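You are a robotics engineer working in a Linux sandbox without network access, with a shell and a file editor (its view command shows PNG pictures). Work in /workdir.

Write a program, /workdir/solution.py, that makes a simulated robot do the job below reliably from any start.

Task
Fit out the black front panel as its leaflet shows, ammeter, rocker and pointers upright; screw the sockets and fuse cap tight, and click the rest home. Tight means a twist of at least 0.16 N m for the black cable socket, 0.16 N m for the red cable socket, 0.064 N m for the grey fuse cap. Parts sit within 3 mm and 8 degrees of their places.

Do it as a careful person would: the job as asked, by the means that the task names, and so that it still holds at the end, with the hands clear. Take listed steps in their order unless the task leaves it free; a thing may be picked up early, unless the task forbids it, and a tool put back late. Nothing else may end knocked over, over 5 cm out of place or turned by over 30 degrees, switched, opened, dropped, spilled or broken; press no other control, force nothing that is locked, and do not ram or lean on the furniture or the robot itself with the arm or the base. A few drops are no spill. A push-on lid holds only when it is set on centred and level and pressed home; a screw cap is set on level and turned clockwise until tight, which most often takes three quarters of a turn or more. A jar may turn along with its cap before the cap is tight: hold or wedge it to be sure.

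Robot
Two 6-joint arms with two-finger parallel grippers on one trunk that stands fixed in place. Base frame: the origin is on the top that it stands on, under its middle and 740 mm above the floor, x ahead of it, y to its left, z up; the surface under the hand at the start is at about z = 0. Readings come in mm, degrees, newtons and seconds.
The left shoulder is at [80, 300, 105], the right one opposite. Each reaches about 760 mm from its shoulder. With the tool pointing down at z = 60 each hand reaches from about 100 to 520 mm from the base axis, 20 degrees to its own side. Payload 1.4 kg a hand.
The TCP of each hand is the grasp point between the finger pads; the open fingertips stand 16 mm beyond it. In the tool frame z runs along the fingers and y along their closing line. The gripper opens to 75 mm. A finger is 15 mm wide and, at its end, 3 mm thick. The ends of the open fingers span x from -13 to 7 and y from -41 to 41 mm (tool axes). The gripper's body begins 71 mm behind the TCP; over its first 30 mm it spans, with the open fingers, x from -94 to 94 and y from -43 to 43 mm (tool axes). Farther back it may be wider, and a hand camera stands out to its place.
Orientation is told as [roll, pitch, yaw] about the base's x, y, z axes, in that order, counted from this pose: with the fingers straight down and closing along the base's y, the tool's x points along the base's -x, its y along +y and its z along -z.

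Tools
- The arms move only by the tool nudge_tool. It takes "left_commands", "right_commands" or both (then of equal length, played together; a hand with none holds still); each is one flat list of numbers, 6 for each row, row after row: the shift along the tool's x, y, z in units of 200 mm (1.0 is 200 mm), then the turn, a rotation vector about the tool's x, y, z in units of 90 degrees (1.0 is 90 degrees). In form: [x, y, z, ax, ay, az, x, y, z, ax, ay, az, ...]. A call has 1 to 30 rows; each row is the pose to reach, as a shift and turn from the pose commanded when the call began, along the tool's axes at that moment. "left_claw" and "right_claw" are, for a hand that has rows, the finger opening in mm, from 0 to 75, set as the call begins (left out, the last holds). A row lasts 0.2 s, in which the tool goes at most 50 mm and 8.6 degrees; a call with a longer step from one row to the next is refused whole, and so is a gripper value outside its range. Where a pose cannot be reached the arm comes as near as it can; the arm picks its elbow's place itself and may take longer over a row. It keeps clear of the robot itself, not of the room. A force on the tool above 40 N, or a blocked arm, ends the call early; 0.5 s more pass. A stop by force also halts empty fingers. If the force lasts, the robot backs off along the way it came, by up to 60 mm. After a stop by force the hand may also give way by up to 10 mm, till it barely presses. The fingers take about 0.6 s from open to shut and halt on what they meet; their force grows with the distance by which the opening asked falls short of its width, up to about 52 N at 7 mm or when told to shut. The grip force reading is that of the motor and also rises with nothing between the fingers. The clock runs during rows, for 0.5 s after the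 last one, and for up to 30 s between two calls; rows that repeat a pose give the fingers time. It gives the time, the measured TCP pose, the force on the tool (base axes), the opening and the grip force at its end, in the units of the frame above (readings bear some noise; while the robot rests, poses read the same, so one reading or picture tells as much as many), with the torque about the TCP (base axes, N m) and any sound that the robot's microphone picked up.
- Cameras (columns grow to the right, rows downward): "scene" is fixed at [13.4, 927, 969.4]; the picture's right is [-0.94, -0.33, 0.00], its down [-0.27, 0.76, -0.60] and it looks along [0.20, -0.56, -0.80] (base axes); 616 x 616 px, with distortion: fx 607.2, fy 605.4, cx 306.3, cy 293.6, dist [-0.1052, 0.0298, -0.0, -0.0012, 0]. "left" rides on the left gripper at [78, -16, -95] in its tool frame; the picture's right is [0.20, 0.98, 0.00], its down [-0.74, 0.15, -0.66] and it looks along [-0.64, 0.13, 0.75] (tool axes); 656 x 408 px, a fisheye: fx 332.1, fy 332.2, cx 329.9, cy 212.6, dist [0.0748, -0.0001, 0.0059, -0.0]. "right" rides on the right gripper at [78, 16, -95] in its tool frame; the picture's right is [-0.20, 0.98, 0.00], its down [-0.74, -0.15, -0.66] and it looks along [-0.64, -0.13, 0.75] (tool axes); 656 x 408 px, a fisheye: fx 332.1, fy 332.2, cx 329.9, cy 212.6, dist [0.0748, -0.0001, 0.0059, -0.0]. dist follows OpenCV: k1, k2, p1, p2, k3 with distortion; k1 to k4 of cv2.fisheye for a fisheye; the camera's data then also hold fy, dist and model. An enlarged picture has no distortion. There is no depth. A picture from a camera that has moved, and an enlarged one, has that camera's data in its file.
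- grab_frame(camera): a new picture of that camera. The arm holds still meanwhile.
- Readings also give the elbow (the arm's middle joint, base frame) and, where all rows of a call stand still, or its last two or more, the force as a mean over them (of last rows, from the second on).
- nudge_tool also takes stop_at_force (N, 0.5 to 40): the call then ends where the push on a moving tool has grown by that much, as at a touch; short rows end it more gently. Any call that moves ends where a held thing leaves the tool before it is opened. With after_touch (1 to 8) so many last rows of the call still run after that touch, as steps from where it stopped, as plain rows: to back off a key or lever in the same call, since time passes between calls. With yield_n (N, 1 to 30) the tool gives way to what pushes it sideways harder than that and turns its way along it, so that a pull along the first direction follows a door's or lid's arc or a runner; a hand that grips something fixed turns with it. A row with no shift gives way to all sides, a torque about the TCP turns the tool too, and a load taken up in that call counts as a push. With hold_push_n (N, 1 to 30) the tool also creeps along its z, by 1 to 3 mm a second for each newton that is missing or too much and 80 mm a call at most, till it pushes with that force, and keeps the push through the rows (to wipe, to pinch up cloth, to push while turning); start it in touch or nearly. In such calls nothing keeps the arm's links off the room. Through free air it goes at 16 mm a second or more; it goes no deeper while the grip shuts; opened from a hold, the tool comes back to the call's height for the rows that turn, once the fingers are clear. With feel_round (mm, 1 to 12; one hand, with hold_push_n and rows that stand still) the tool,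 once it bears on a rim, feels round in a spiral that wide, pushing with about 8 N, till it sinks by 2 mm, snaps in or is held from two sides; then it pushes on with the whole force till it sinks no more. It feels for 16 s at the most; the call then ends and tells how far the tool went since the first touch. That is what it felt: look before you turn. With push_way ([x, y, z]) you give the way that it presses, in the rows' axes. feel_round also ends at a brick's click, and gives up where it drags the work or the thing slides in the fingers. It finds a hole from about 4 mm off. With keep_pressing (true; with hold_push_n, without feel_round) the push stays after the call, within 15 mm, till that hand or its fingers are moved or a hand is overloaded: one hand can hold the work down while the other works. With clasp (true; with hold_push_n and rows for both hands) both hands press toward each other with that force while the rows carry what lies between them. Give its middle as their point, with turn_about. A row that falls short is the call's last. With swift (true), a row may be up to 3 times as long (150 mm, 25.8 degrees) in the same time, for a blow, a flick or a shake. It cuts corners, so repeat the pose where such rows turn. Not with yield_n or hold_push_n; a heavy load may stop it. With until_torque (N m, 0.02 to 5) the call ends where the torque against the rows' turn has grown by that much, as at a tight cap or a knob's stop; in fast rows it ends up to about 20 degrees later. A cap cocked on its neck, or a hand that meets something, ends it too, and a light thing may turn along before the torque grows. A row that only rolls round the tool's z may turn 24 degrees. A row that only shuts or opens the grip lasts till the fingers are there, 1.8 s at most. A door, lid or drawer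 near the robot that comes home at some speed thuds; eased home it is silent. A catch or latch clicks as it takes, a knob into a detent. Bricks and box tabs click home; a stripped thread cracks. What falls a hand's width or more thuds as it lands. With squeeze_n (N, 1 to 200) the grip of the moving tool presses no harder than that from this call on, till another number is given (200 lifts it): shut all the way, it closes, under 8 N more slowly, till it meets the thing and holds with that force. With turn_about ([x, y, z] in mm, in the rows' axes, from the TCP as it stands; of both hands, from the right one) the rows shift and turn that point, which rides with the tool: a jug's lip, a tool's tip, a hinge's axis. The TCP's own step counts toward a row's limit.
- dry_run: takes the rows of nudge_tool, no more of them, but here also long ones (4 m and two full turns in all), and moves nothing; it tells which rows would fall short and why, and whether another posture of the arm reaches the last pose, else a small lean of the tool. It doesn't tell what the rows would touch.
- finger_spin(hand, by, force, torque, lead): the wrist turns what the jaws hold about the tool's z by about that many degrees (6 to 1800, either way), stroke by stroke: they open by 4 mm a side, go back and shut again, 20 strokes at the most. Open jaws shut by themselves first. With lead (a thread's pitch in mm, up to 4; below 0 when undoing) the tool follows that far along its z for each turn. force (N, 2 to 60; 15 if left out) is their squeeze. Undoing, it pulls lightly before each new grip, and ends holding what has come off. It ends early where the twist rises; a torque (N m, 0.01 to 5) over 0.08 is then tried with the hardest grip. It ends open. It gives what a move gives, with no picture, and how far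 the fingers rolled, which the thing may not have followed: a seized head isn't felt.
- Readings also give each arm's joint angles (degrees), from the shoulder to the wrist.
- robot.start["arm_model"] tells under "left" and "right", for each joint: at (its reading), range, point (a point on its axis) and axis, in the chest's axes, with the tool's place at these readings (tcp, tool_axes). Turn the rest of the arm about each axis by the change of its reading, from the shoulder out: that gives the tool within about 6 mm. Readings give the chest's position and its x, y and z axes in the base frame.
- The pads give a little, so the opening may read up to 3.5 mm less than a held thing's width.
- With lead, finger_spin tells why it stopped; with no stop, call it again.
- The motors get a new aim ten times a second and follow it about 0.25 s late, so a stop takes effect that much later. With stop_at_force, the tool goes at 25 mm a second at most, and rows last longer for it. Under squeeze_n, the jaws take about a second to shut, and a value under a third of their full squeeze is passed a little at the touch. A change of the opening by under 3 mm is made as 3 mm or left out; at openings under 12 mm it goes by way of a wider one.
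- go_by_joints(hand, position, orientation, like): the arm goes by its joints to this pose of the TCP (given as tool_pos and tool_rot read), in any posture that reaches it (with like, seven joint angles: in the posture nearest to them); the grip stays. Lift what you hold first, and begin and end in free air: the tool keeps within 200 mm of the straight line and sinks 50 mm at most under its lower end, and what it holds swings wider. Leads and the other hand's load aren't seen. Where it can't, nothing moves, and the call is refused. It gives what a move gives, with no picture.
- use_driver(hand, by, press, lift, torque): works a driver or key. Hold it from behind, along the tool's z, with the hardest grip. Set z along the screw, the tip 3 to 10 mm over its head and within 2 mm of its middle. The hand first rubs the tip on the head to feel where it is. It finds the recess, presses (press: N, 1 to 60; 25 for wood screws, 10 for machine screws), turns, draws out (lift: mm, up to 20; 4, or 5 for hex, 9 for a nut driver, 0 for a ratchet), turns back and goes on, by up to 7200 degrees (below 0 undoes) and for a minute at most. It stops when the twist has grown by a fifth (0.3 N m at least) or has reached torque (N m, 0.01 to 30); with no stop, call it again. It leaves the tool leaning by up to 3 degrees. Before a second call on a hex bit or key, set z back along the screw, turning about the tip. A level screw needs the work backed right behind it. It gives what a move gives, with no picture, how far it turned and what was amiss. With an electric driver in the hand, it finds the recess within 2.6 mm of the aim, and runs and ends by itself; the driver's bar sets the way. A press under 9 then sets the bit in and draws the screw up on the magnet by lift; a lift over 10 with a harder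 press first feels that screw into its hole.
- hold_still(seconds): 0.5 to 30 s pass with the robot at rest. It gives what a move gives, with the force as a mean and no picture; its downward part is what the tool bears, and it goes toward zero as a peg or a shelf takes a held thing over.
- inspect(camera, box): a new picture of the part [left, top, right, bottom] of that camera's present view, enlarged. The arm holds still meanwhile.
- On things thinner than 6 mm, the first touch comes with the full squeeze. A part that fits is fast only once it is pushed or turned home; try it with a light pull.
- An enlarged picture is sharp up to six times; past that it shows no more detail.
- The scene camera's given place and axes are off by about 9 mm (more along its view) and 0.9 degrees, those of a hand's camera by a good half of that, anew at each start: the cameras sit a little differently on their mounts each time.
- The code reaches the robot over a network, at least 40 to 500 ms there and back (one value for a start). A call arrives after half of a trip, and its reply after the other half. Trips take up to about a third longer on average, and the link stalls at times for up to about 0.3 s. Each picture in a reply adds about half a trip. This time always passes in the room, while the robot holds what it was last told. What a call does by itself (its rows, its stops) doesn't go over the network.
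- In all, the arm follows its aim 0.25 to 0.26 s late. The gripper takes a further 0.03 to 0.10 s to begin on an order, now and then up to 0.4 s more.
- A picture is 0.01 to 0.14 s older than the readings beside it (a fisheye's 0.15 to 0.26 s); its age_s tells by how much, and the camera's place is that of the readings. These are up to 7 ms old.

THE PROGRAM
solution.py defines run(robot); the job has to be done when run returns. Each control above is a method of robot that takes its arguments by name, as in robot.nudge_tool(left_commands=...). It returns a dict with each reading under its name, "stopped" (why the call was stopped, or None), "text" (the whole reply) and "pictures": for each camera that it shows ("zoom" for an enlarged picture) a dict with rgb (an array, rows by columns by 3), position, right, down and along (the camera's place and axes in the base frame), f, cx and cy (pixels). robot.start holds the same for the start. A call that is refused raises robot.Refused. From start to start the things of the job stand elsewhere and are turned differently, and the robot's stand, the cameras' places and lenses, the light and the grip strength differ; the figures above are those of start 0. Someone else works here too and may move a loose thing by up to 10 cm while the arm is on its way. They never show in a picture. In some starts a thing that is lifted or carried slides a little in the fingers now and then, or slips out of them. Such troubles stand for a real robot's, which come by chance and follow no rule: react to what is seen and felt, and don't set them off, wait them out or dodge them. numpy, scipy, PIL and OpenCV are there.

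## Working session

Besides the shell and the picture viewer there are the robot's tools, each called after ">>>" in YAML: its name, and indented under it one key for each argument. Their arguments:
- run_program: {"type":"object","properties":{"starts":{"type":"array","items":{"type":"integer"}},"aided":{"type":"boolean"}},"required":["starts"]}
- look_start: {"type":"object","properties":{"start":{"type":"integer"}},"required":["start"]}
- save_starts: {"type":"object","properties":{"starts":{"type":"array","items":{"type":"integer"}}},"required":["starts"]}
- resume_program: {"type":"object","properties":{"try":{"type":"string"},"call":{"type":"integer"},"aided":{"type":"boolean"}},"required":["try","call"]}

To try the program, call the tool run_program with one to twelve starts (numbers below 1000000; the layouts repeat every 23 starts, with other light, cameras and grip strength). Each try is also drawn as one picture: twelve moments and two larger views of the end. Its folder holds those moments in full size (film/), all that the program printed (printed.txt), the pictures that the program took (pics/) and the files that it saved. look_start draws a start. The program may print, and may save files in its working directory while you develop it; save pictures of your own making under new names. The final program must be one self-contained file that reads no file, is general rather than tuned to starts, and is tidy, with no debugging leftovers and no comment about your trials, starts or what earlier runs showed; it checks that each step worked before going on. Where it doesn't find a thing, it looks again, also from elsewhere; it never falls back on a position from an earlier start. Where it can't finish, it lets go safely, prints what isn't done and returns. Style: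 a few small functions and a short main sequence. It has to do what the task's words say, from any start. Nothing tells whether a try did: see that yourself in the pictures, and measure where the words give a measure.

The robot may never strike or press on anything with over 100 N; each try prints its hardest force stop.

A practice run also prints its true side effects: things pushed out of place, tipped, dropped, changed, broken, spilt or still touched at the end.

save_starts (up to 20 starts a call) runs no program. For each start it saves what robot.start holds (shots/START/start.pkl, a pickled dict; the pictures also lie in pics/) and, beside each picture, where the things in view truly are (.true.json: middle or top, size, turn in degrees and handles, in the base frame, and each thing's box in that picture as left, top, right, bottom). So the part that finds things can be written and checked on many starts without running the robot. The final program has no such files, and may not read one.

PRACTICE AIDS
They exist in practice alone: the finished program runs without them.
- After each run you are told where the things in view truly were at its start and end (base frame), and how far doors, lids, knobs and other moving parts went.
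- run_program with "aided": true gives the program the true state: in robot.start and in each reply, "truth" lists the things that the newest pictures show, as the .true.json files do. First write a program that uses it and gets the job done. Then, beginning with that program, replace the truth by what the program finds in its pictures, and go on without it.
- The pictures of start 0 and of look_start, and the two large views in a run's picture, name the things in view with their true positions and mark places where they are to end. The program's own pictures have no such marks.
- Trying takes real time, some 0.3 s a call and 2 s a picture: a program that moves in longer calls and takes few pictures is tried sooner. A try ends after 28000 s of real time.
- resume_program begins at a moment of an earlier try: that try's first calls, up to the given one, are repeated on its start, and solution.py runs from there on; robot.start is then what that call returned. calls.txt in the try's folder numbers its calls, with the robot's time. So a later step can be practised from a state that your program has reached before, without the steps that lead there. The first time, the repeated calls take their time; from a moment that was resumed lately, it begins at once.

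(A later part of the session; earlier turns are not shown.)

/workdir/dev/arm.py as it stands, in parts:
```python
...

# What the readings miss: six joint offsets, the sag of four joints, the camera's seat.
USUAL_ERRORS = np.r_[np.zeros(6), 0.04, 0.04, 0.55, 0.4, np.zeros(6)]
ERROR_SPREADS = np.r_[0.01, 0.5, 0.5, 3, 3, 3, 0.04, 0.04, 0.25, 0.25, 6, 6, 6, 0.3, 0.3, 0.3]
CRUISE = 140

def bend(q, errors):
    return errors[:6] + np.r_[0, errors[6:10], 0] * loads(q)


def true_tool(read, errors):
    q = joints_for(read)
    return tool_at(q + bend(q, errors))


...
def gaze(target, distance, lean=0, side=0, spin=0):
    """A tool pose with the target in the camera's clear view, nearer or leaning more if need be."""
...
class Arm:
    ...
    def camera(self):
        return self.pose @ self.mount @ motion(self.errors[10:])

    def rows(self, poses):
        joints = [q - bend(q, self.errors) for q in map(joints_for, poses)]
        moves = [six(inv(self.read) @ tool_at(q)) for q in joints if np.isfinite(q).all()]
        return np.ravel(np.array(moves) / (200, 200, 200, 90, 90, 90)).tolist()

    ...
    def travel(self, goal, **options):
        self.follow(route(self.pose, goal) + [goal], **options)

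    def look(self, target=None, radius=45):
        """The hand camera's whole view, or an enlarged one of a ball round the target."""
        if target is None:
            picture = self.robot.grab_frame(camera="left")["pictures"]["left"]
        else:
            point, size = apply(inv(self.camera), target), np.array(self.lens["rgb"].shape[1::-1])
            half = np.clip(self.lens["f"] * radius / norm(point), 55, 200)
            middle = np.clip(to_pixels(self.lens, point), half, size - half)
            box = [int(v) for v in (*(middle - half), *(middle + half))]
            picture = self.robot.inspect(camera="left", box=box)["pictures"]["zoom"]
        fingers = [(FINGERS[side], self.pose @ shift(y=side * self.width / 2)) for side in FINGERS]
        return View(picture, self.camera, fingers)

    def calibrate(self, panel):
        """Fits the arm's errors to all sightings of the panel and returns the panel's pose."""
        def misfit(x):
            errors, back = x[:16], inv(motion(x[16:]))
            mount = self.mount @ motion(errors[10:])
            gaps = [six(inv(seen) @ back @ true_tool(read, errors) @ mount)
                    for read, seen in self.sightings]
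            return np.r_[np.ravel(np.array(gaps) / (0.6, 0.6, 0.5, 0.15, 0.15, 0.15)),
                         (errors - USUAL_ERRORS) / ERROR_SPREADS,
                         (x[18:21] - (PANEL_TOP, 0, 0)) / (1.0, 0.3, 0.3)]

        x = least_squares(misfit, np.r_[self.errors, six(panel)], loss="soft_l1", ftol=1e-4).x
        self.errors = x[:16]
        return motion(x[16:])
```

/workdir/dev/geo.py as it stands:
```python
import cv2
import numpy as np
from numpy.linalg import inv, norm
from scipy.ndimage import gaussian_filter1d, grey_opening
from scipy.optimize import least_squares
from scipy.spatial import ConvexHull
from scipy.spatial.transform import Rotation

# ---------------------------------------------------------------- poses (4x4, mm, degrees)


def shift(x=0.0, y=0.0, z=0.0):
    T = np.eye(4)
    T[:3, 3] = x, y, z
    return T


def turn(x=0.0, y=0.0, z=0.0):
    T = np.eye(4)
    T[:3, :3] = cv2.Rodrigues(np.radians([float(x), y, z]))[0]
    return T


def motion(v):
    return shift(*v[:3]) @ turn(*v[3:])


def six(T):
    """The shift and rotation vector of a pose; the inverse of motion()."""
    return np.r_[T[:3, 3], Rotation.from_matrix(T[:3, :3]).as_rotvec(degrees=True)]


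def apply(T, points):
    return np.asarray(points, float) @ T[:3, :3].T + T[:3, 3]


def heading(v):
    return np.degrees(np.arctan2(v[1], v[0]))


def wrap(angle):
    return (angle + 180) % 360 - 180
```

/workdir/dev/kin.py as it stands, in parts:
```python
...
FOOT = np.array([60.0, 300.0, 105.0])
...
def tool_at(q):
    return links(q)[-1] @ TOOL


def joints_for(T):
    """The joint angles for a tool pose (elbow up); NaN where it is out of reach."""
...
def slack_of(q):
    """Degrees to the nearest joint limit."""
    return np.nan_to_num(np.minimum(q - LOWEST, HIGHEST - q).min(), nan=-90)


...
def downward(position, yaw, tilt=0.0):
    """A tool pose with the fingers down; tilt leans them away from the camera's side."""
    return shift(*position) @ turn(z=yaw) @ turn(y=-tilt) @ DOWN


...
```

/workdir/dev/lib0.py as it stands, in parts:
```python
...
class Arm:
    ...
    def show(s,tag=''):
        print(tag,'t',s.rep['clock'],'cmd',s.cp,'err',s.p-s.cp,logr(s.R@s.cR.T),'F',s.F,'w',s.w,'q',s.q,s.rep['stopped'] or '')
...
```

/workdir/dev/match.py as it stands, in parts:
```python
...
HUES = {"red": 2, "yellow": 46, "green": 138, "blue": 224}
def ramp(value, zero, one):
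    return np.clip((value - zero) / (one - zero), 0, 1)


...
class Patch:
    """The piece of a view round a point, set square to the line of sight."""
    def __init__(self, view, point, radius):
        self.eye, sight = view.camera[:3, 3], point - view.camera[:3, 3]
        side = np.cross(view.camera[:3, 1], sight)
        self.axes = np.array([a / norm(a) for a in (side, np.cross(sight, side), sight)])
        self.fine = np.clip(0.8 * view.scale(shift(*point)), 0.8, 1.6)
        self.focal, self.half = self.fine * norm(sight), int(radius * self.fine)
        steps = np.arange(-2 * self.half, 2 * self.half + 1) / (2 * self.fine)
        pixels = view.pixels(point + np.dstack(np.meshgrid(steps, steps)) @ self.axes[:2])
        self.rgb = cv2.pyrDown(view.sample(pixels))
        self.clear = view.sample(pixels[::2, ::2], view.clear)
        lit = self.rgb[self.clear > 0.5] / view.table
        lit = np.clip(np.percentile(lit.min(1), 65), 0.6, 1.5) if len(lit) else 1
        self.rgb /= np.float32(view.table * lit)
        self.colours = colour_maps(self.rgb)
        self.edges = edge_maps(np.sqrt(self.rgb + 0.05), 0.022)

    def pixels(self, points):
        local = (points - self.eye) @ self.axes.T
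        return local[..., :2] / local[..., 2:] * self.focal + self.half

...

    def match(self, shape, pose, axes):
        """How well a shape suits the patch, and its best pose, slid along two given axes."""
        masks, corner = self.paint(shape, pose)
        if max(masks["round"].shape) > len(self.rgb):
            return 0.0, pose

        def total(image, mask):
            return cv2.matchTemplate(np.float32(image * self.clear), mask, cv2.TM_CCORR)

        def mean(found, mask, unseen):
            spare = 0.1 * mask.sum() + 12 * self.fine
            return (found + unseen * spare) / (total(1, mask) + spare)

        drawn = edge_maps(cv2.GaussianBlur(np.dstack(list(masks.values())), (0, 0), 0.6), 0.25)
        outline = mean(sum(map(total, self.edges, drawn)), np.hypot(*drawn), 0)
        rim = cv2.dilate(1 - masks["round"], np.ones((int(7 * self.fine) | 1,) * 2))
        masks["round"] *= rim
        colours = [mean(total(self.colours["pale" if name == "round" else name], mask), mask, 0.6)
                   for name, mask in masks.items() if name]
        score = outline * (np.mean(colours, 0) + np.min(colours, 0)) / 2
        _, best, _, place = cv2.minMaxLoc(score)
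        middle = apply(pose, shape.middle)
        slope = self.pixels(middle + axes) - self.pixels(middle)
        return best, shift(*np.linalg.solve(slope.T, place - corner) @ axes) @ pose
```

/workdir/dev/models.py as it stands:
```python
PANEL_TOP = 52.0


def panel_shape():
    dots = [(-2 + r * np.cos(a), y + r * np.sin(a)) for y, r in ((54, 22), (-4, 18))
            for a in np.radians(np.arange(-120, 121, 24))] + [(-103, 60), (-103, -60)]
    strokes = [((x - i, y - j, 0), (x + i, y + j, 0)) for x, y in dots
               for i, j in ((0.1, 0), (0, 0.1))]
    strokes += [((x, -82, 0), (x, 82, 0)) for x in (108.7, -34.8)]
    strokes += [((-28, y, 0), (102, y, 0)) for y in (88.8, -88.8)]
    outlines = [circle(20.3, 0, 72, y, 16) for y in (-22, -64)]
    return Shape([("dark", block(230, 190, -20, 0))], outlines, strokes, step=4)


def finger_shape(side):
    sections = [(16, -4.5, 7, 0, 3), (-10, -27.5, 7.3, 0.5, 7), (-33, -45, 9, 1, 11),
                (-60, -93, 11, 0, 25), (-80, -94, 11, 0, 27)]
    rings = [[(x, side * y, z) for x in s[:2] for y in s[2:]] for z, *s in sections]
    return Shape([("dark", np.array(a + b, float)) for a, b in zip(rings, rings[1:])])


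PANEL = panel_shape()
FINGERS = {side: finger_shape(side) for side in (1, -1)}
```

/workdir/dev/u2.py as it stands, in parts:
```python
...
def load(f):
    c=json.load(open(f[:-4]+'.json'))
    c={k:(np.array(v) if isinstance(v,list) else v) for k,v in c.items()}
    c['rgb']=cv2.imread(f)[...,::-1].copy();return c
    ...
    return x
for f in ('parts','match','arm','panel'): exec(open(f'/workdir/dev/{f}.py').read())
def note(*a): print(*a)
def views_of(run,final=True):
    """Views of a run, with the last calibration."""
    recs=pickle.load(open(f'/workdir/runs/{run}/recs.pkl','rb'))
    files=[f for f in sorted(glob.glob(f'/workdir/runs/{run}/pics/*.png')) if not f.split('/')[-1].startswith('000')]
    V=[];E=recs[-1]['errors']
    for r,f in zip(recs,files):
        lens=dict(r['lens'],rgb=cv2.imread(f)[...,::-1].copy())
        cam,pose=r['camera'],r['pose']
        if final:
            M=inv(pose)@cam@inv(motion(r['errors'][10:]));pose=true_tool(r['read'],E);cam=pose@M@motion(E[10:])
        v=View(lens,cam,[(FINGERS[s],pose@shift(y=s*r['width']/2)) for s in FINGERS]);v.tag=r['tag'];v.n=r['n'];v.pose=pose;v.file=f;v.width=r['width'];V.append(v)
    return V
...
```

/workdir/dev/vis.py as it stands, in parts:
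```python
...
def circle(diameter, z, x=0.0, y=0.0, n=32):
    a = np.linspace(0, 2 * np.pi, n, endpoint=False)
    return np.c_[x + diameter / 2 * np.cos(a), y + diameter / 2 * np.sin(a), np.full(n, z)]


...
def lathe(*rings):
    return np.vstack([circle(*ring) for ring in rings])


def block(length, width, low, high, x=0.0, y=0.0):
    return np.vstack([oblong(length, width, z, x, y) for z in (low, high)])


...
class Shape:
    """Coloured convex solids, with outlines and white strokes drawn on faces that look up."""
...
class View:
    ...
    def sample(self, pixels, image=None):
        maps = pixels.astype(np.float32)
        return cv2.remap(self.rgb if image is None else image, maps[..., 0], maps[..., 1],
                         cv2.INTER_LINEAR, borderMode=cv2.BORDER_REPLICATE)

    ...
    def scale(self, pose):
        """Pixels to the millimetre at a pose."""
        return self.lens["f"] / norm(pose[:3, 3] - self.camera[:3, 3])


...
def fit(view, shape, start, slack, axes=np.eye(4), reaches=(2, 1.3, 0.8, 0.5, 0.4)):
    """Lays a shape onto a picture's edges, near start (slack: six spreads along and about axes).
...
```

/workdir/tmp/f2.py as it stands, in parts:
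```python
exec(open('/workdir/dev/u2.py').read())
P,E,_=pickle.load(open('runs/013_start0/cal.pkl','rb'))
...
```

View /workdir/tmp/a.png

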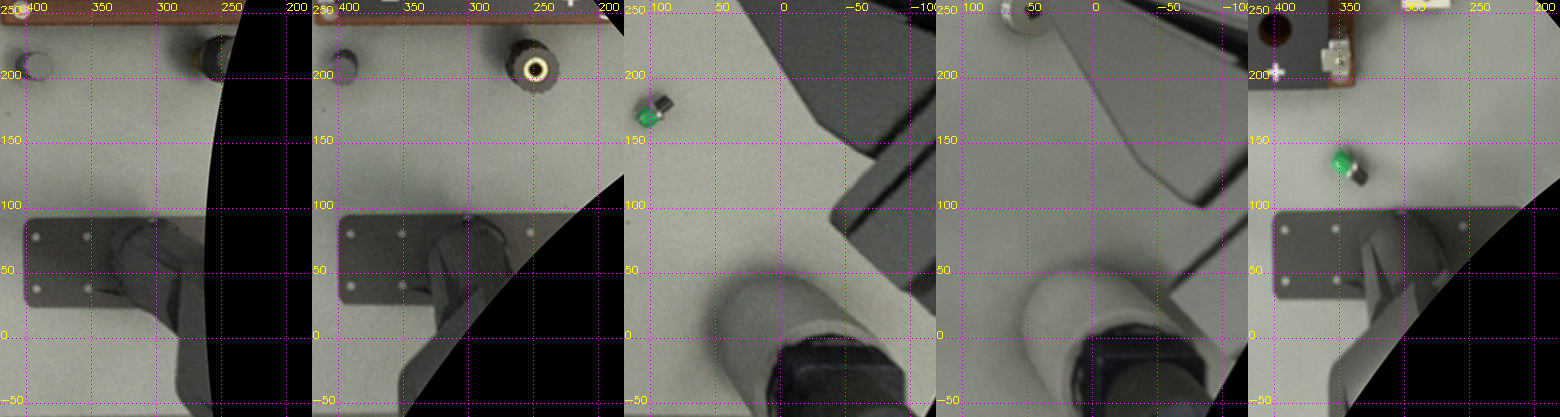

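```bash
cd /workdir; python3 - <<'E'
s=open('dev/arm.py').read()
s=s.replace('''# What the readings miss: six joint offsets, the sag of four joints, the camera's seat.
USUAL_ERRORS = np.r_[np.zeros(6), 0.04, 0.04, 0.55, 0.4, np.zeros(6)]
ERROR_SPREADS = np.r_[0.01, 0.5, 0.5, 3, 3, 3, 0.04, 0.04, 0.25, 0.25, 6, 6, 6, 0.3, 0.3, 0.3]
''','''# What the readings miss: joint offsets (6), sag (4), the camera's seat (6), the foot's seat (3).
USUAL_ERRORS = np.r_[np.zeros(6), 0.04, 0.04, 0.55, 0.4, np.zeros(9)]
ERROR_SPREADS = np.r_[0.01, 0.5, 0.5, 3, 3, 3, 0.04, 0.04, 0.25, 0.25,
                      6, 6, 6, 0.3, 0.3, 0.3, 2, 0.3, 0.3]
''')
s=s.replace('''def true_tool(read, errors):
    q = joints_for(read)
    return tool_at(q + bend(q, errors))
''','''def footing(errors):
    return motion([0, 0, *errors[16:], 0])


def true_tool(read, errors):
    q = joints_for(read)
    return footing(errors) @ tool_at(q + bend(q, errors))
''')
s=s.replace("motion(self.errors[10:])","motion(self.errors[10:16])")
s=s.replace('''        joints = [q - bend(q, self.errors) for q in map(joints_for, poses)]
''','''        joints = [joints_for(inv(footing(self.errors)) @ T) for T in poses]
        joints = [q - bend(q, self.errors) for q in joints]
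''')
a=s.index('    def calibrate')
s=s[:a]+'''    def calibrate(self, panel):
        """Fits the arm's errors to all sightings of the panel and returns the panel's pose."""
        def misfit(x):
            errors, back = x[3:], inv(upright(*x[:3], PANEL_TOP))
            mount = self.mount @ motion(errors[10:16])
            gaps = [six(inv(seen) @ back @ true_tool(read, errors) @ mount)
                    for read, seen in self.sightings]
            return np.r_[np.ravel(np.array(gaps) / (0.6, 0.6, 0.5, 0.15, 0.15, 0.15)),
                         (errors - USUAL_ERRORS) / ERROR_SPREADS]

        start = np.r_[panel[:2, 3], heading(panel[:, 0]), self.errors]
        x = least_squares(misfit, start, loss="soft_l1", ftol=1e-4).x
        self.errors = x[3:]
        return upright(*x[:3], PANEL_TOP)
'''
open('dev/arm.py','w').write(s)
s=open('dev/geo.py').read()
s=s.replace('''def six(T):''','''def upright(x, y, yaw, z=0.0):
    return shift(x, y, z) @ turn(z=yaw)


def six(T):''')
open('dev/geo.py','w').write(s)
s=open('dev/models.py').read().replace('PANEL_TOP = 52.0','PANEL_TOP = 50.0')
s=s.replace('''PANEL = panel_shape()
''','''PANEL = panel_shape()
# The panel's base, its clamps and the rack beside it, in the panel's frame.
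FIXTURE = Shape([(None, points) for points in (
    block(230, 190, -20, 0), block(262, 231, -50, -40), block(141, 37, -50, -36, y=-170),
    *(block(21, 22, -40, 5, x, y) for x in (-95, 95) for y in (-101, 101)))], step=50)
# The left arm's foot and the trunk, in the base frame.
STAND = Shape([(None, block(74, 204, 0, 20, 60, 300)), (None, lathe((70, 0), (70, 130)) + FOOT * (1, 1, 0)),
               (None, lathe((120, 0), (120, 400)))], step=50)
''')
open('dev/models.py','w').write(s)
s=open('dev/u2.py').read()
s=s.replace("E=recs[-1]['errors']","E=np.r_[recs[-1]['errors'],-2,0,0][:19]").replace("r['errors'][10:]","r['errors'][10:16]").replace("motion(E[10:])","motion(E[10:16])").replace("('parts','match','arm','panel')","('parts','match','arm','panel','bench')")
open('dev/u2.py','w').write(s)
E
cat > dev/parts.py <<'E'
# ---------------------------------------------------------------- the parts


@dataclass(eq=False)
class Part:
    """A part's own frame has its origin under its middle, z up and x to the panel's top."""

    name: str
    shape: Shape
    seat: tuple          # its origin in the panel's frame when it is home
    travel: float        # how far it goes in from the first touch
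    grip: float          # the height at which the pads take it
    widths: tuple        # across its y and x there; one width if it is round
    rests: tuple         # the tilts in which it lies still, the usual ones first
    usual: int = 1       # how many of those are usual
    mark: tuple = ()     # points that are light and points that are darker when it is upright
    twist: float = 0.0   # N m, if it is screwed in

    def resting(self, x, y, yaw, tilt):
        T = upright(0, 0, yaw) @ turn(*tilt) @ shift(*-self.shape.middle)
        return shift(x, y, -apply(T, self.shape.corners)[:, 2].min()) @ T

    def lies(self, x, y, rests):
        """The poses in which it may lie at a place, as far as they look different."""
        for tilt in rests:
            symmetry = 360 if 0 < max(tilt) < 180 else 90 * len(set(self.widths)) * (len(self.widths) - 1)
            for yaw in range(0, symmetry or 1, 15):
                yield self.resting(x, y, yaw, tilt)


def stroke(x0, x1, ys, z):
    return [(x, y, z) for x in np.linspace(x0, x1, 6) for y in ys]


def lens(colour, y):
    shape = Shape([("dark", lathe((8.4, 0), (10, 1), (10, 13))), (None, lathe((16, 13), (16, 15.4))),
                   (colour, lathe((14.4, 15.4), (14.4, 25.5), (12, 28.4), (7.6, 30)))], step=0.8)
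    return Part(f"{colour} lens", shape, (72, y, -13), 13, 22, (16,), ((0, 95), (0, 0), (0, 180)))


def knob(colour, size, y):
    body, top = 0.83 * size, 0.68 * size
    shape = Shape([("dark", lathe((size, 0), (size, 2.5))), ("dark", lathe((body, 2.5), (body, 19.5))),
                   (colour, lathe((top, 19.5), (top, 20.4)))], step=1)
    mark = stroke(3, top / 2 - 1.5, [0], 21), stroke(3, top / 2 - 1.5, (-2.2, 2.2), 20.5)
    return Part(f"{colour} knob", shape, (-2, y, 3), 12, 11, (body,), ((0, 0), (0, 99), (0, 180)), mark=mark)


def socket(name, colour, y):
    shape = Shape([("yellow", lathe((22, 0), (22, 15))), (colour, lathe((36, 15), (36, 18))),
                   (colour, lathe((33.3, 18), (33.3, 32))), ("yellow", lathe((17, 32), (17, 33)))], step=1)
    return Part(name, shape, (-75, y, -15), 15, 24, (33.3,), ((0, 0), (0, 65), (0, 95), (0, 180)), twist=0.16)


METER = Shape([("dark", block(45, 45, 0, 22)), ("pale", block(52, 52, 22, 34.7))])
ROCKER = Shape([("dark", block(27, 19, 0, 19)), ("dark", block(32, 24, 19, 28)),
                ("red", block(25.5, 17.2, 28, 32))], step=1)
FUSE = Shape([(None, lathe((8, 0), (10, 1), (10, 9))), ("pale", lathe((9.5, 9), (9.5, 29))),
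              (None, lathe((10, 29), (10, 37), (8, 38)))], step=0.8)
CAP = Shape([("dark", lathe((21.5, 0), (21.5, 20)))], step=0.8)

PARTS = [  # in the leaflet's order
    Part("ammeter", METER, (68, 45, -22), 22, 28, (52, 52), ((0, 0), (0, 81), (0, 180)),
         mark=(stroke(15, 21, (-18, 0, 18), 35), stroke(-21, -15, (-18, 0, 18), 35))),
    Part("rocker", ROCKER, (2, -62, -19), 19, 24.5, (24, 32), ((0, 0), (82, 0), (0, 82), (0, 180)), 2,
         mark=(stroke(-7.5, -4.5, (-3.2, 3.2), 32), stroke(4.5, 7.5, (-3.2, 3.2), 32))),
    lens("green", -22), lens("yellow", -64),
    socket("black socket", "dark", 60), socket("red socket", "red", -60),
    Part("fuse", FUSE, (-75, 0, -22), 30, 31, (10,), ((0, 0), (0, 90))),
    Part("fuse cap", CAP, (-75, 0, 4), 8, 12, (21.5,), ((0, 0), (0, 90)), twist=0.064),
    knob("red", 36, 54), knob("blue", 28, -4)]
E
sed -i 's/^import cv2$/from dataclasses import dataclass\n\nimport cv2/' dev/geo.py
cat > dev/bench.py <<'E'
# ---------------------------------------------------------------- the loose parts on the table

FLAT = np.eye(3)[:2]
CELL = 4.0
TABLE = np.stack(np.meshgrid(np.arange(20, 680, CELL), np.arange(-180, 820, CELL), [12.0],
                             indexing="ij"), -1)[:, :, 0]


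def things_in(views, panel):
    """The places on the table where most views show something other than its plain top."""
    busy = []
    for view in views:
        image = np.sqrt(view.rgb / view.table + 0.05)
        size = int(view.lens["f"] / 16) | 1
        plain = cv2.medianBlur(np.uint8(np.clip(image * 150, 0, 255)), 2 * size + 1) / 150
        odd = cv2.GaussianBlur(np.float32(ramp(norm(image - plain, axis=2), 0.05, 0.3)) * view.clear,
                               (0, 0), size / 7)
        u = view.pixels(TABLE)
        near = norm(TABLE - view.camera[:3, 3], axis=2) < 520
        busy.append(np.where(near & (view.sample(u, view.clear) > 0.9), view.sample(u, odd), np.nan))
    busy = np.ma.median(np.ma.masked_invalid(busy), 0).filled(0)
    local = apply(inv(panel), TABLE)
    busy[(local[..., 0] > 140) & (abs(local[..., 1]) < 190)] = 0
    busy = cv2.GaussianBlur(busy, (0, 0), 1.5)
    peaks = (busy == cv2.dilate(busy, np.ones((7, 7)))) & (busy > 0.05)
    return TABLE[peaks][np.argsort(-busy[peaks])]


def best_lie(patch, poses, part):
    return max((patch.match(part.shape, pose, FLAT) for pose in poses), key=lambda pair: pair[0])


def identify(views, place, parts, unusual):
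    """For each part, how well it suits the thing at a place, and its pose there."""
    def worth(view):
        ring = view.pixels(place + circle(40, 0, n=8))[None]
        return view.scale(shift(*place)) * (view.sample(ring, view.clear).mean() - 0.4)

    patches = [Patch(view, place, 62) for view in sorted(views, key=worth)[:-4:-1] if worth(view) > 0]
    for part in parts if patches else ():
        hues = {colour for colour, _ in part.shape.solids} & {"green", "blue", "red", "yellow"}
        if "dark" in dict(part.shape.solids) and part.shape.radius < 21 and any(
                max(patch.colours[hue].sum() for patch in patches) < 20 for hue in hues):
            continue
        rests = part.rests if unusual else part.rests[:part.usual]
        score, pose = best_lie(patches[0], part.lies(*place[:2], rests), part)
        scores = [patch.match(part.shape, pose, FLAT, 6)[0] for patch in patches[1:]]
        yield np.mean([score, *scores]), part, pose
E
python3 - <<'E'
s=open('/workdir/dev/match.py').read()
s=s.replace("def match(self, shape, pose, axes):","def match(self, shape, pose, axes, reach=25):")
s=s.replace('''        _, best, _, place = cv2.minMaxLoc(score)
''','''        rows, columns = np.indices(score.shape)
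        near = np.hypot(columns - corner[0], rows - corner[1]) < reach * self.fine
        _, best, _, place = cv2.minMaxLoc(score * near)
''')
open('/workdir/dev/match.py','w').write(s)
E
cat >> dev/u2.py <<'E'
NAMES=dict(zip([p.name for p in PARTS],['ammeter','mains rocker','green lamp lens','yellow lamp lens','black cable socket','red cable socket','panel fuse','grey fuse cap','red pointer knob','blue pointer knob']))
LAY=pickle.load(open('/workdir/tmp/layouts.pkl','rb'))
def cover(V,P):
    for v in V: v.cover(FIXTURE,P);v.cover(STAND,np.eye(4))
    return V
E
cat > tmp/s1.py <<'E'
exec(open('/workdir/dev/u2.py').read())
for s in (8,0,19):
    run=f'013_start{s}';P=pickle.load(open(f'runs/{run}/cal.pkl','rb'))[0];P=upright(*P[:2,3],heading(P[:,0]),50)
    V=cover([v for v in views_of(run)[5*(s==19):] if 'dist' in v.lens],P)
    t=time.time();C=things_in(V,P);t1=time.time()
    R=[r for c in C for r in identify(V,c,PARTS,False)];print(run,len(C),round(t1-t,1),round(time.time()-t1,1))
    for p in PARTS:
        tr=np.array(LAY[s][NAMES[p.name]]['centre'])
        r=sorted([(sc,apply(T,p.shape.middle)) for sc,q,T in R if q is p],key=lambda r:-r[0])
        good=[sc for sc,c in r if norm(c-tr)<18];bad=[(round(float(sc),2),c[:2].round().tolist()) for sc,c in r if norm(c-tr)>=18]
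        print(f'  {p.name:13s} cand',norm(C[:,:2]-tr[:2],axis=1).min().round(),'true',round(max(good,default=0),2),'false',bad[:2])
E
python3 tmp/s1.py
```

```text
013_start8 54 0.5 8.7
  ammeter       cand 27.0 true 0.32 false [(0.13, [316.0, 155.0]), (0.12, [389.0, -25.0])]
  rocker        cand 12.0 true 0.5 false [(0.28, [207.0, 479.0]), (0.21, [333.0, 407.0])]
  green lens    cand 4.0 true 0.45 false []
  yellow lens   cand 7.0 true 0.35 false [(0.14, [320.0, 412.0]), (0.13, [549.0, -125.0])]
  black socket  cand 8.0 true 0.52 false [(0.18, [593.0, 26.0]), (0.15, [328.0, 405.0])]
  red socket    cand 11.0 true 0.44 false [(0.21, [214.0, 256.0]), (0.2, [215.0, 256.0])]
  fuse          cand 13.0 true 0.42 false [(0.21, [536.0, 177.0]), (0.16, [301.0, -88.0])]
  fuse cap      cand 8.0 true 0.39 false [(0.37, [500.0, 14.0]), (0.21, [367.0, -20.0])]
  red knob      cand 9.0 true 0.56 false [(0.16, [381.0, -16.0]), (0.15, [457.0, -101.0])]
  blue knob     cand 10.0 true 0.56 false [(0.11, [387.0, -106.0]), (0.1, [369.0, -19.0])]
013_start0 65 0.5 8.9
  ammeter       cand 21.0 true 0.37 false [(0.17, [284.0, 308.0]), (0.12, [44.0, -84.0])]
  rocker        cand 3.0 true 0.54 false [(0.33, [271.0, 702.0]), (0.25, [221.0, 350.0])]
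  green lens    cand 9.0 true 0.37 false [(0.21, [207.0, 341.0]), (0.1, [459.0, 412.0])]
  yellow lens   cand 13.0 true 0.45 false [(0.21, [207.0, 341.0]), (0.16, [204.0, 566.0])]
  black socket  cand 8.0 true 0.33 false [(0.24, [222.0, 350.0]), (0.18, [97.0, 466.0])]
  red socket    cand 3.0 true 0.46 false [(0.22, [403.0, 65.0]), (0.16, [220.0, 350.0])]
  fuse          cand 4.0 true 0.33 false [(0.28, [519.0, -177.0]), (0.24, [691.0, 73.0])]
  fuse cap      cand 5.0 true 0.44 false [(0.31, [214.0, 343.0]), (0.28, [423.0, 291.0])]
  red knob      cand 10.0 true 0.57 false [(0.28, [367.0, 226.0]), (0.21, [216.0, 348.0])]
  blue knob     cand 8.0 true 0.52 false [(0.14, [443.0, 349.0]), (0.13, [530.0, -160.0])]
013_start19 52 0.4 7.2
  ammeter       cand 33.0 true 0.22 false [(0.26, [58.0, -109.0]), (0.26, [16.0, -163.0])]
  rocker        cand 22.0 true 0.4 false [(0.31, [276.0, 645.0]), (0.26, [316.0, 217.0])]
  green lens    cand 16.0 true 0.42 false [(0.19, [321.0, 207.0]), (0.17, [311.0, 215.0])]
  yellow lens   cand 13.0 true 0.45 false [(0.17, [311.0, 215.0]), (0.17, [263.0, 283.0])]
  black socket  cand 9.0 true 0.56 false [(0.22, [311.0, 216.0]), (0.21, [313.0, 215.0])]
  red socket    cand 13.0 true 0.5 false [(0.22, [146.0, 331.0]), (0.21, [144.0, 330.0])]
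  fuse          cand 12.0 true 0.31 false [(0.19, [424.0, 148.0]), (0.19, [303.0, 205.0])]
  fuse cap      cand 13.0 true 0.36 false [(0.28, [257.0, 285.0]), (0.28, [308.0, 210.0])]
  red knob      cand 17.0 true 0.57 false [(0.25, [316.0, 216.0]), (0.25, [311.0, 216.0])]
  blue knob     cand 3.0 true 0.56 false [(0.21, [256.0, 287.0]), (0.12, [132.0, 337.0])]
```

```bash
cd /workdir; cat > dev/bench.py <<'E'
# ---------------------------------------------------------------- the loose parts on the table

FLAT = np.eye(3)[:2]
TABLE = np.stack(np.meshgrid(np.arange(20, 680, 4.0), np.arange(-180, 820, 4.0), 12.0,
                             indexing="ij"), -1)[:, :, 0]
# Bearing and range from the arm's foot, then the stance of the look.
SURVEY = [(-50, 200, 280, -5), (-42, 420, 350, 10), (-15, 470, 350, 10), (15, 260, 330, 0, -20, 90),
          (45, 430, 350, 10), (65, 220, 280, -5), (0, 170, 280, -5)]


def polar(bearing, distance):
    return apply(upright(*FOOT[:2], bearing), (distance, 0, 0))


def things_in(views, panel):
    """The places on the table where most views show something other than its plain top."""
    busy = []
    for view in views:
        image = np.sqrt(view.rgb / view.table + 0.05)
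        size = int(view.lens["f"] / 16) | 1
        plain = cv2.medianBlur(np.uint8(np.clip(image * 150, 0, 255)), 2 * size + 1) / 150
        odd = np.float32(ramp(norm(image - plain, axis=2), 0.05, 0.3)) * view.clear
        odd, u = cv2.GaussianBlur(odd, (0, 0), size / 7), view.pixels(TABLE)
        seen = (norm(TABLE - view.camera[:3, 3], axis=2) < 520) & (view.sample(u, view.clear) > 0.9)
        busy.append(np.ma.masked_where(~seen, view.sample(u, odd)))
    busy = np.ma.median(np.ma.stack(busy), 0).filled(0)
    x, y, _ = np.moveaxis(apply(inv(panel), TABLE), -1, 0)
    busy[(x > -135) & (abs(y) < 120) | (x > 135) & (abs(y) < 190)] = 0
    busy = cv2.GaussianBlur(busy, (0, 0), 1.5)
    return TABLE[(busy == cv2.dilate(busy, np.ones((7, 7)))) & (busy > 0.05)]


def best_match(patch, shape, poses, axes=FLAT, reach=25):
    return max((patch.match(shape, pose, axes, reach) for pose in poses), key=lambda pair: pair[0])


def identify(views, place, parts, wanted):
    """For each part, how well it suits the thing at a place, and its pose there."""
    def worth(view):
        ring = view.pixels(place + circle(40, 0, n=8))[None]
        return view.scale(shift(*place)) * (view.sample(ring, view.clear).mean() - 0.4)

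    patches = [Patch(view, place, 72) for view in sorted(views, key=worth)[:-4:-1] if worth(view) > 0]
    shown = {hue for hue in HUES for patch in patches if patch.colours[hue].sum() > 20}
    for part in parts if patches else ():
        if part.name.split()[0] not in HUES.keys() - shown:
            poses = part.lies(*place[:2], part.rests if part is wanted else part.rests[:part.usual])
            score, pose = best_match(patches[0], part.shape, poses, reach=max(25, part.shape.radius))
            scores = [patch.match(part.shape, pose, FLAT, 6)[0] for patch in patches[1:]]
            yield np.mean([score, *scores]), part, oriented(patches[0].view, part, pose)


def oriented(view, part, pose):
    """The pose, turned about the part's own axis to where its mark shows best."""
    if not part.mark or pose[2, 2] < 0.4:
        return pose
    step = 1 if len(part.widths) == 1 else 90 * len(set(part.widths))
    poses = [pose @ turn(z=angle) for angle in range(0, 360, step)]
    light, dark = (view.sample(view.pixels(np.array([apply(T, points) for T in poses]))).min(2).mean(1)
                   for points in part.mark)
    return poses[np.argmax(light - dark)]


class Bench:
    """What is known of the table: the panel, the parts still loose and other things."""

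    def __init__(self, arm, panel):
        self.arm, self.panel = arm, panel
        self.loose, self.places, self.clutter, self.empty = list(PARTS), {}, [], []

    def look(self, *aim):
        view = self.arm.look(*aim)
        view.cover(FIXTURE, self.panel)
        view.cover(STAND, np.eye(4))
        return view

    def seat(self, part):
        return self.panel @ shift(*part.seat)

    def survey(self, wanted=None, swing=0):
        """Looks over the whole table and gives each loose part the place that suits it best."""
        views = []
        for bearing, distance, *stance in SURVEY:
            self.arm.travel(gaze(polar(bearing + swing, distance), *stance), left_claw=0)
            views.append(self.look())
        things = things_in(views, self.panel)
        found = [match for place in things for match in identify(views, place, self.loose, wanted)]
        self.places, taken = {}, []
        for score, part, pose in sorted(found, key=lambda match: -match[0]):
            middle = part.middle(pose)
            barred = taken + [place for missed, place in self.empty if missed is part]
            if score > 0.15 and part not in self.places and all(norm(middle - p) > 22 for p in barred):
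                self.places[part] = pose
                taken.append(middle)
                note("survey", part.name, score, middle, pose[2, 2], heading(pose[:, 0]))
        self.clutter = [place for place in things if all(norm(place - p) > 48 for p in taken)]

    def measure(self, part):
        """Takes a close look at a part; where it is not, its place is forgotten."""
        place = part.middle(self.places.pop(part))
        view = self.look(place, 60)
        found = sorted(identify([view], place, self.loose, part), key=lambda match: -match[0])
        note("measure", part.name, [(p.name, round(s, 2)) for s, p, _ in found[:3]])
        for score, seen, pose in found:
            if seen is part and score > max(0.22, 0.85 * found[0][0]):
                pose, support = fit(view, part.shape, pose, (4, 4, 2, 1, 1, 10))
                self.places[part] = oriented(view, part, pose)
                note("  at", part.middle(pose), "low", apply(pose, part.shape.corners)[:, 2].min(), "tilt", pose[2, 2], "yaw", heading(self.places[part][:, 0]), support)
                show(view, part.shape, self.places[part], part)
                return True
        self.empty.append((part, place))
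        return False
E
python3 - <<'E'
s=open('/workdir/dev/match.py').read()
s=s.replace("        self.eye, sight = view.camera[:3, 3], point - view.camera[:3, 3]\n","        self.view, self.eye, sight = view, view.camera[:3, 3], point - view.camera[:3, 3]\n")
open('/workdir/dev/match.py','w').write(s)
s=open('/workdir/dev/parts.py').read()
s=s.replace('''    def resting(''','''    def middle(self, pose):
        return apply(pose, self.shape.middle)

    def resting(''')
open('/workdir/dev/parts.py','w').write(s)
E
cat > dev/plan.py <<'E'
# ---------------------------------------------------------------- choosing grasps

PAD = 12.0  # the point of the pads that takes a part lies this far beyond the TCP


def skin(*solids, step):
    """Points all over the faces of convex solids."""
    points = [weights @ solid[face] for solid in solids for face in ConvexHull(solid).simplices
              for n in [int(np.ptp(solid[face], axis=0).max() / step) + 1]
              for weights in [np.array([(i, j, n - i - j) for i in range(n + 1)
                                        for j in range(n + 1 - i)]) / n]]
    points = np.vstack(points)
    return points[np.unique((points / step * 1.5).round(), axis=0, return_index=True)[1]]


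FINGER_SKIN = np.vstack([FINGERS[1].corners] + [
    skin(points, step=step) for (_, points), step in zip(FINGERS[1].solids, (3, 6, 9, 12))])
BODY_SKIN = skin(block(112, 92, -170, -68, -42), block(36, 40, -118, -72, 78, -17),
                 block(60, 30, -130, -95, 35, -17), block(130, 90, -215, -145, -68), step=14)


def hand_points(T, opening):
    finger = FINGER_SKIN + (0, opening / 2, 0)
    return apply(T, np.vstack([finger, finger * (1, -1, 1), BODY_SKIN]))


class Relief:
    """The heights of all that stands on the table, save one part, tightly and with room to spare."""

    CORNER = np.array([-200, -300])

    def __init__(self, bench, part):
        things = [(FIXTURE, bench.panel), (STAND, np.eye(4))]
        things += [(p.shape, bench.seat(p)) for p in PARTS if p not in bench.loose]
        things += [(p.shape, pose) for p, pose in bench.places.items() if p is not part]
        solids = [apply(pose, points) for shape, pose in things for _, points in shape.solids]
        x, y = np.indices((1100, 1300)) + self.CORNER[:, None, None]
        ahead, across = (row[0] * x + row[1] * y + row[3] for row in inv(bench.panel)[:2])
        leaflets = np.where(abs(across) < 235, ahead - 135, 0)
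        if part in bench.places:  # the other job's leaflet may stand anywhere beside or behind it
            near_x, near_y, _ = part.middle(bench.places[part])
            foot = np.where(y < near_y - 35, 478, max(478, near_x + 25))
            leaflets = np.maximum(leaflets, np.where(y < 130, x - foot, 0))
        heights = np.float32(np.clip(1.95 * leaflets, 0, 270))
        self.tight = cv2.dilate(self.add(heights, solids), np.ones((3, 3)))
        clutter = [lathe((40, 0), (40, 18)) + place for place in bench.clutter]
        self.roomy = cv2.dilate(self.add(heights, clutter), np.ones((13, 13)))

    def add(self, heights, solids):
        drawn = np.zeros_like(heights)
        for points in sorted(solids, key=lambda points: points[:, 2].max()):
            outline = cv2.convexHull(np.int32(points[:, 1::-1] - self.CORNER[::-1] + 0.5))
            cv2.fillConvexPoly(drawn, outline, points[:, 2].max())
        return np.maximum(heights, drawn, out=heights)

    def cost(self, T, opening):
        """How awkward a tool pose is; infinite where the hand cannot be."""
        q = joints_for(T)
        if slack_of(q) < 6 or q[2] < 22:
            return np.inf
        points = hand_points(T, opening)
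        cells = tuple(np.clip(points[:, :2] - self.CORNER + 0.5, 0, 1099).astype(int).T)
        gaps = points[:, 2] - self.tight[cells]
        if gaps.min() < 0.5:
            return np.inf
        crowded = np.mean(points[:, 2] < self.roomy[cells] + 3)
        return 30 * crowded ** 0.5 + 10 / slack_of(q) + 4 / (1 + np.percentile(gaps, 35))


def grasps(part):
    """Tool poses in the part's frame, with the opening to come in with and the lean."""
    for spin in range(0, 360, 15 if len(part.widths) == 1 else 90):
        width = part.widths[spin // 90 % len(part.widths)]
        for lean in range(-140, 141, 5):
            yield downward((0, 0, part.grip), spin, lean) @ shift(z=-PAD), width, lean


def hover(T):
    return shift(z=20) @ T @ shift(z=-30)


def docks(bench, relief, part, grasp, opening):
    """The cost and the part's pose of each way to bring it home in this grasp, the best first."""
    poses = [bench.seat(part) @ turn(z=yaw) for yaw in range(0, 1 if part.mark else 360, 15)]
    costs = [max(relief.cost(shift(z=up) @ pose @ grasp, opening) for up in (1, part.travel + 20))
             for pose in poses]
    return sorted([pair for pair in zip(costs, poses) if pair[0] < np.inf], key=lambda pair: pair[0])


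def depots(relief, part):
    """Poses for setting a part down in the clearest places, to take it anew; the handiest first."""
    room = cv2.distanceTransform(np.uint8(relief.roomy == 0), cv2.DIST_L2, 3)
    spots = [polar(b, r) for b in range(-60, 75, 6) for r in (200, 240, 280, 320, 360)]
    spots = [p for p in spots if 100 < p[0] and 20 < p[1] < 640]
    spots.sort(key=lambda p: -room[tuple((p[:2] - relief.CORNER).astype(int))])
    steady = part.shape.middle[2] < 1.7 * min(part.widths) / 2 + 2
    for rank, tilt in enumerate(sorted(part.rests, key=max)):
        if max(tilt) < 180 and (steady or max(tilt)):
            for spot in spots[:12:2]:
                for top in (90, -90, 60, -60, 30, -30, 0) if max(tilt) else range(0, 360, 30):
                    yaw = heading(spot - FOOT) + top - heading(turn(*tilt)[:, 2])
                    yield rank, part.resting(*spot[:2], yaw, tilt)


def choose_grasp(bench, part):
    """A grasp, the opening for it, and where to set the part down first if it must be taken anew."""
    relief, pose, picks = Relief(bench, part), bench.places[part], []
    for grasp, width, lean in grasps(part):
        T = pose @ grasp
        if abs(T[2, 1]) < 0.1 and T[2, 2] < -0.68:
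            cost, spare = min((relief.cost(T, width + spare) - spare / 4, spare) for spare in (7, 14))
            cost += relief.cost(hover(T), width + spare) / 4 if cost < np.inf else 0
            if cost < np.inf:
                picks.append((cost + np.degrees(np.arccos(min(-T[2, 2], 1))) / 8, grasp, width + spare, lean))
    picks.sort(key=lambda pick: pick[0])
    direct = [(cost + way[0], grasp, opening) for cost, grasp, opening, lean in picks
              if abs(lean) <= part.lean for way in docks(bench, relief, part, grasp, opening)[:1]]
    for cost, grasp, opening in sorted(direct, key=lambda way: way[0]):
        if bench.arm.can_reach(pose @ grasp):
            note("plan direct", cost, len(picks), len(direct), opening)
            return grasp, opening, None
    picks = list(islice((pick for pick in picks[:40] if bench.arm.can_reach(pose @ pick[1])), 12))
    ways = [(100 * rank + cost + relief.cost(depot @ grasp, opening + 6), grasp, opening, depot)
            for rank, depot in depots(relief, part) for cost, grasp, opening, _ in picks
            if (depot @ grasp)[2, 2] < -0.6 and abs((depot @ grasp)[2, 1]) < 0.1]
    best = min(ways, key=lambda way: way[0], default=[np.inf])
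    note("plan depot", best[0], len(picks), len(ways), best[-1][:3, 3] if ways else None)
    return best[1:] if best[0] < np.inf else None
E
python3 - <<'E'
s=open('/workdir/dev/arm.py').read()
s=s.replace('''    def look(self''','''    def can_reach(self, *poses):
        """Asks the robot about poses near its own body, which it would stop short of."""
        if all(norm(T[:2, 3] - FOOT[:2]) > 230 and norm(T[:2, 3]) > 260 for T in poses):
            return True
        return "fall short" not in self.robot.dry_run(left_commands=self.rows(poses))["text"]

    def look(self''')
open('/workdir/dev/arm.py','w').write(s)
s=open('/workdir/dev/parts.py').read()
s=s.replace('''    twist: float''','''    lean: float = 0.0    # the most that the tool may lean from its axis to fit it
    twist: float''').replace("((0, 95), (0, 0), (0, 180)))","((0, 95), (0, 0), (0, 180)), lean=65)").replace("((0, 0), (0, 90))),\n    Part(\"fuse cap\"","((0, 0), (0, 90)), lean=60),\n    Part(\"fuse cap\"")
open('/workdir/dev/parts.py','w').write(s)
E
sed -i 's/^from dataclasses import dataclass$/from dataclasses import dataclass\nfrom itertools import islice/' dev/geo.py
sed -i "s/'panel','bench')/'panel','bench','plan')/" dev/u2.py
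cat > tmp/p1.py <<'E'
exec(open('/workdir/dev/u2.py').read())
note=lambda *a:None
class FA:
    def can_reach(s,T):
        d=T[:3,3]-FOOT;rel=abs(wrap(heading(-T[:,0])-heading(d)));tilt=np.degrees(np.arcsin(-T[2,0]));r=norm(d[:2])
        tab={0:[180,180,150,110,100,110,110,120],-10:[150,150,130,100,100,100,110,120],-20:[130,130,120,100,90,100,110,120],-30:[110,110,110,110,90,90,100,110],-40:[90,90,100,100,100,90,90,110]}
        return r>=tab[int(np.clip(round(tilt/10),-4,0)*10)][min(int(round(rel/15)),7)]-5
PAN={0:(323,450),1:(278,500),3:(372,372),5:(374,352),8:(373,300),9:(333,465),10:(373,348),11:(383,465),15:(312,298),19:(370,395),20:(363,374),6:(359,406)}
for k,c in PAN.items():
    b=Bench(FA(),upright(*c,0,50));t0=time.time();out=[]
    for p in PARTS:
        t=LAY[k][NAMES[p.name]];tilt=(0,0) if t['tilt']<20 else ((0,95) if 'lens' in p.name else (82,0))
        b.places[p]=p.resting(*t['centre'][:2],t['yaw']+(0 if 'lens' in p.name else 90),tilt)
    for p in PARTS:
        steps=''
        for i in range(4):
            r=choose_grasp(b,p)
            if r is None: steps+='X';break
            T=b.places[p]@r[0];steps+=f'{np.degrees(np.arcsin(-T[2,0])):.0f}'
            if r[2] is None: break
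            b.places[p]=r[2];steps+='>'
        out.append(p.name[:3]+':'+steps);b.loose.remove(p);del b.places[p]
    print(k,round(time.time()-t0),' '.join(out))
print(len(FINGER_SKIN),len(BODY_SKIN))
E
python3 tmp/p1.py
```

```text
0 8 amm:10>0 roc:0 gre:X yel:-5>0>0>0> bla:25>0 red:0 fus:0 fus:0 red:0 blu:0Traceback (most recent call last):
  File "/workdir/tmp/p1.py", line 12, in <module>
    t=LAY[k][NAMES[p.name]];tilt=(0,0) if t['tilt']<20 else ((0,95) if 'lens' in p.name else (82,0))
      ~~~~~~^^^^^^^^^^^^^^^
KeyError: 'red cable socket'
```

```bash
cd /workdir; sed -i 's/^    for p in PARTS:$/    for p in [p for p in PARTS if NAMES[p.name] in LAY[k]]:/' tmp/p1.py; cat > tmp/p2.py <<'E'
exec(open('/workdir/tmp/p1.py').read().split('for k,c in')[0])
b=Bench(FA(),upright(323,450,0,50));p=PARTS[2];b.loose=PARTS[2:]
b.places[p]=p.resting(300,100,50,(0,95));R=Relief(b,p)
def why(T,o):
    pts=hand_points(T,o);cells=tuple(np.clip(pts[:, :2] - R.CORNER + 0.5, 0, 1099).astype(int).T);g=pts[:,2]-R.tight[cells]
    return g.min().round(1),apply(inv(T),pts[g.argmin()]).round(),joints_for(T).round()
for g,w,l in grasps(p):
    T=b.places[p]@g
    if abs(T[2,1])<.1 and T[2,2]<-.68 and abs(l)<70: print(l,round(R.cost(T,30),1),why(T,30))
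for l in (60,-55):
  g=downward((0,0,22),0,l)@shift(z=-PAD)
  for yaw in range(0,360,30): print(l,yaw,why(shift(z=1)@b.seat(p)@turn(z=yaw)@g,23))
E
python3 tmp/p2.py
```

```text
50 inf (np.float64(-15.8), array([-133.,  -45., -215.]), array([ 12.,  37., 102.,  66.,  51.,  53.]))
55 4.9 (np.float64(1.5), array([-5., 15., 16.]), array([ 13.,  33., 104.,  63.,  55.,  57.]))
60 3.5 (np.float64(1.6), array([-5., 15., 16.]), array([ 15.,  30., 106.,  61.,  59.,  60.]))
65 3.2 (np.float64(1.8), array([-5., 15., 16.]), array([ 17.,  27., 107.,  59.,  63.,  63.]))
-65 3.7 (np.float64(0.5), array([  7., -15.,  16.]), array([  29.,   16.,  111.,   59.,   61., -102.]))
-60 inf (np.float64(0.2), array([  7., -15.,  16.]), array([  27.,   18.,  110.,   61.,   56., -106.]))
-55 inf (np.float64(-0.1), array([  7., -15.,  16.]), array([  24.,   21.,  108.,   64.,   52., -110.]))
-50 inf (np.float64(-1.0), array([ 96., -37., -72.]), array([  22.,   23.,  107.,   67.,   48., -115.]))
60 0 (np.float64(-31.1), array([ 96., -37., -72.]), array([-32., -12., 148., -12.,  62., -18.]))
60 30 (np.float64(-31.1), array([ 96.,  -7., -72.]), array([-16., -15., 151., -15., 102.,   7.]))
60 60 (np.float64(1.9), array([ 7., 12., 16.]), array([ -3.,  -4., 138.,   3., 137.,  38.]))
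60 90 (np.float64(1.9), array([ 7., 12., 16.]), array([  1.,  18., 107.,  56., 150.,  92.]))
60 120 (np.float64(-55.6), array([  96.,  -37., -118.]), array([ -2.,  43.,  72., 104., 140., 137.]))
60 150 (np.float64(-145.3), array([  96.,  -37., -118.]), array([ -8.,  67.,  32., 135., 122., 159.]))
60 180 (np.float64(-151.2), array([  96.,  -37., -118.]), array([nan, nan, nan, nan, nan, nan]))
60 210 (np.float64(-112.2), array([  96.,    3., -118.]), array([nan, nan, nan, nan, nan, nan]))
60 240 (np.float64(-36.1), array([ 96., -37., -72.]), array([nan, nan, nan, nan, nan, nan]))
60 270 (np.float64(-23.3), array([ 87.,   3., -72.]), array([ -38.,   52.,   59.,  116.,   47., -147.]))
60 300 (np.float64(-31.1), array([ 96., -37., -72.]), array([ -42.,   29.,   93.,   78.,   32., -113.]))
60 330 (np.float64(-31.1), array([ 96., -37., -72.]), array([-41.,   3., 128.,  20.,  35., -56.]))
-55 0 (np.float64(-228.9), array([-133.,  -45., -145.]), array([nan, nan, nan, nan, nan, nan]))
-55 30 (np.float64(-228.0), array([-133.,  -45., -145.]), array([nan, nan, nan, nan, nan, nan]))
-55 60 (np.float64(-129.3), array([-133.,  -45., -215.]), array([nan, nan, nan, nan, nan, nan]))
-55 90 (np.float64(-29.9), array([-93., -12., -60.]), array([-42.,  62.,  53., 109.,  52.,  33.]))
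-55 120 (np.float64(-25.7), array([-69., -17., -46.]), array([-48.,  37.,  95.,  71.,  39.,  61.]))
-55 150 (np.float64(-24.9), array([-93.,  12., -60.]), array([-49.,  12., 133.,  20.,  37., 109.]))
-55 180 (np.float64(-24.9), array([-93.,  12., -60.]), array([-38.,  -7., 160., -22.,  60., 156.]))
-55 210 (np.float64(-24.9), array([-93.,  12., -60.]), array([ -13.,  -11.,  165.,  -28.,  104., -170.]))
-55 240 (np.float64(-20.9), array([-85., -34., -56.]), array([   5.,    3.,  146.,   -0.,  138., -130.]))
-55 270 (np.float64(-18.0), array([-69.,  17., -46.]), array([  7.,  27., 110.,  53., 144., -77.]))
-55 300 (np.float64(-129.3), array([-133.,   45., -215.]), array([  3.,  52.,  71.,  95., 134., -42.]))
-55 330 (np.float64(-224.9), array([-133.,   45., -152.]), array([nan, nan, nan, nan, nan, nan]))
```

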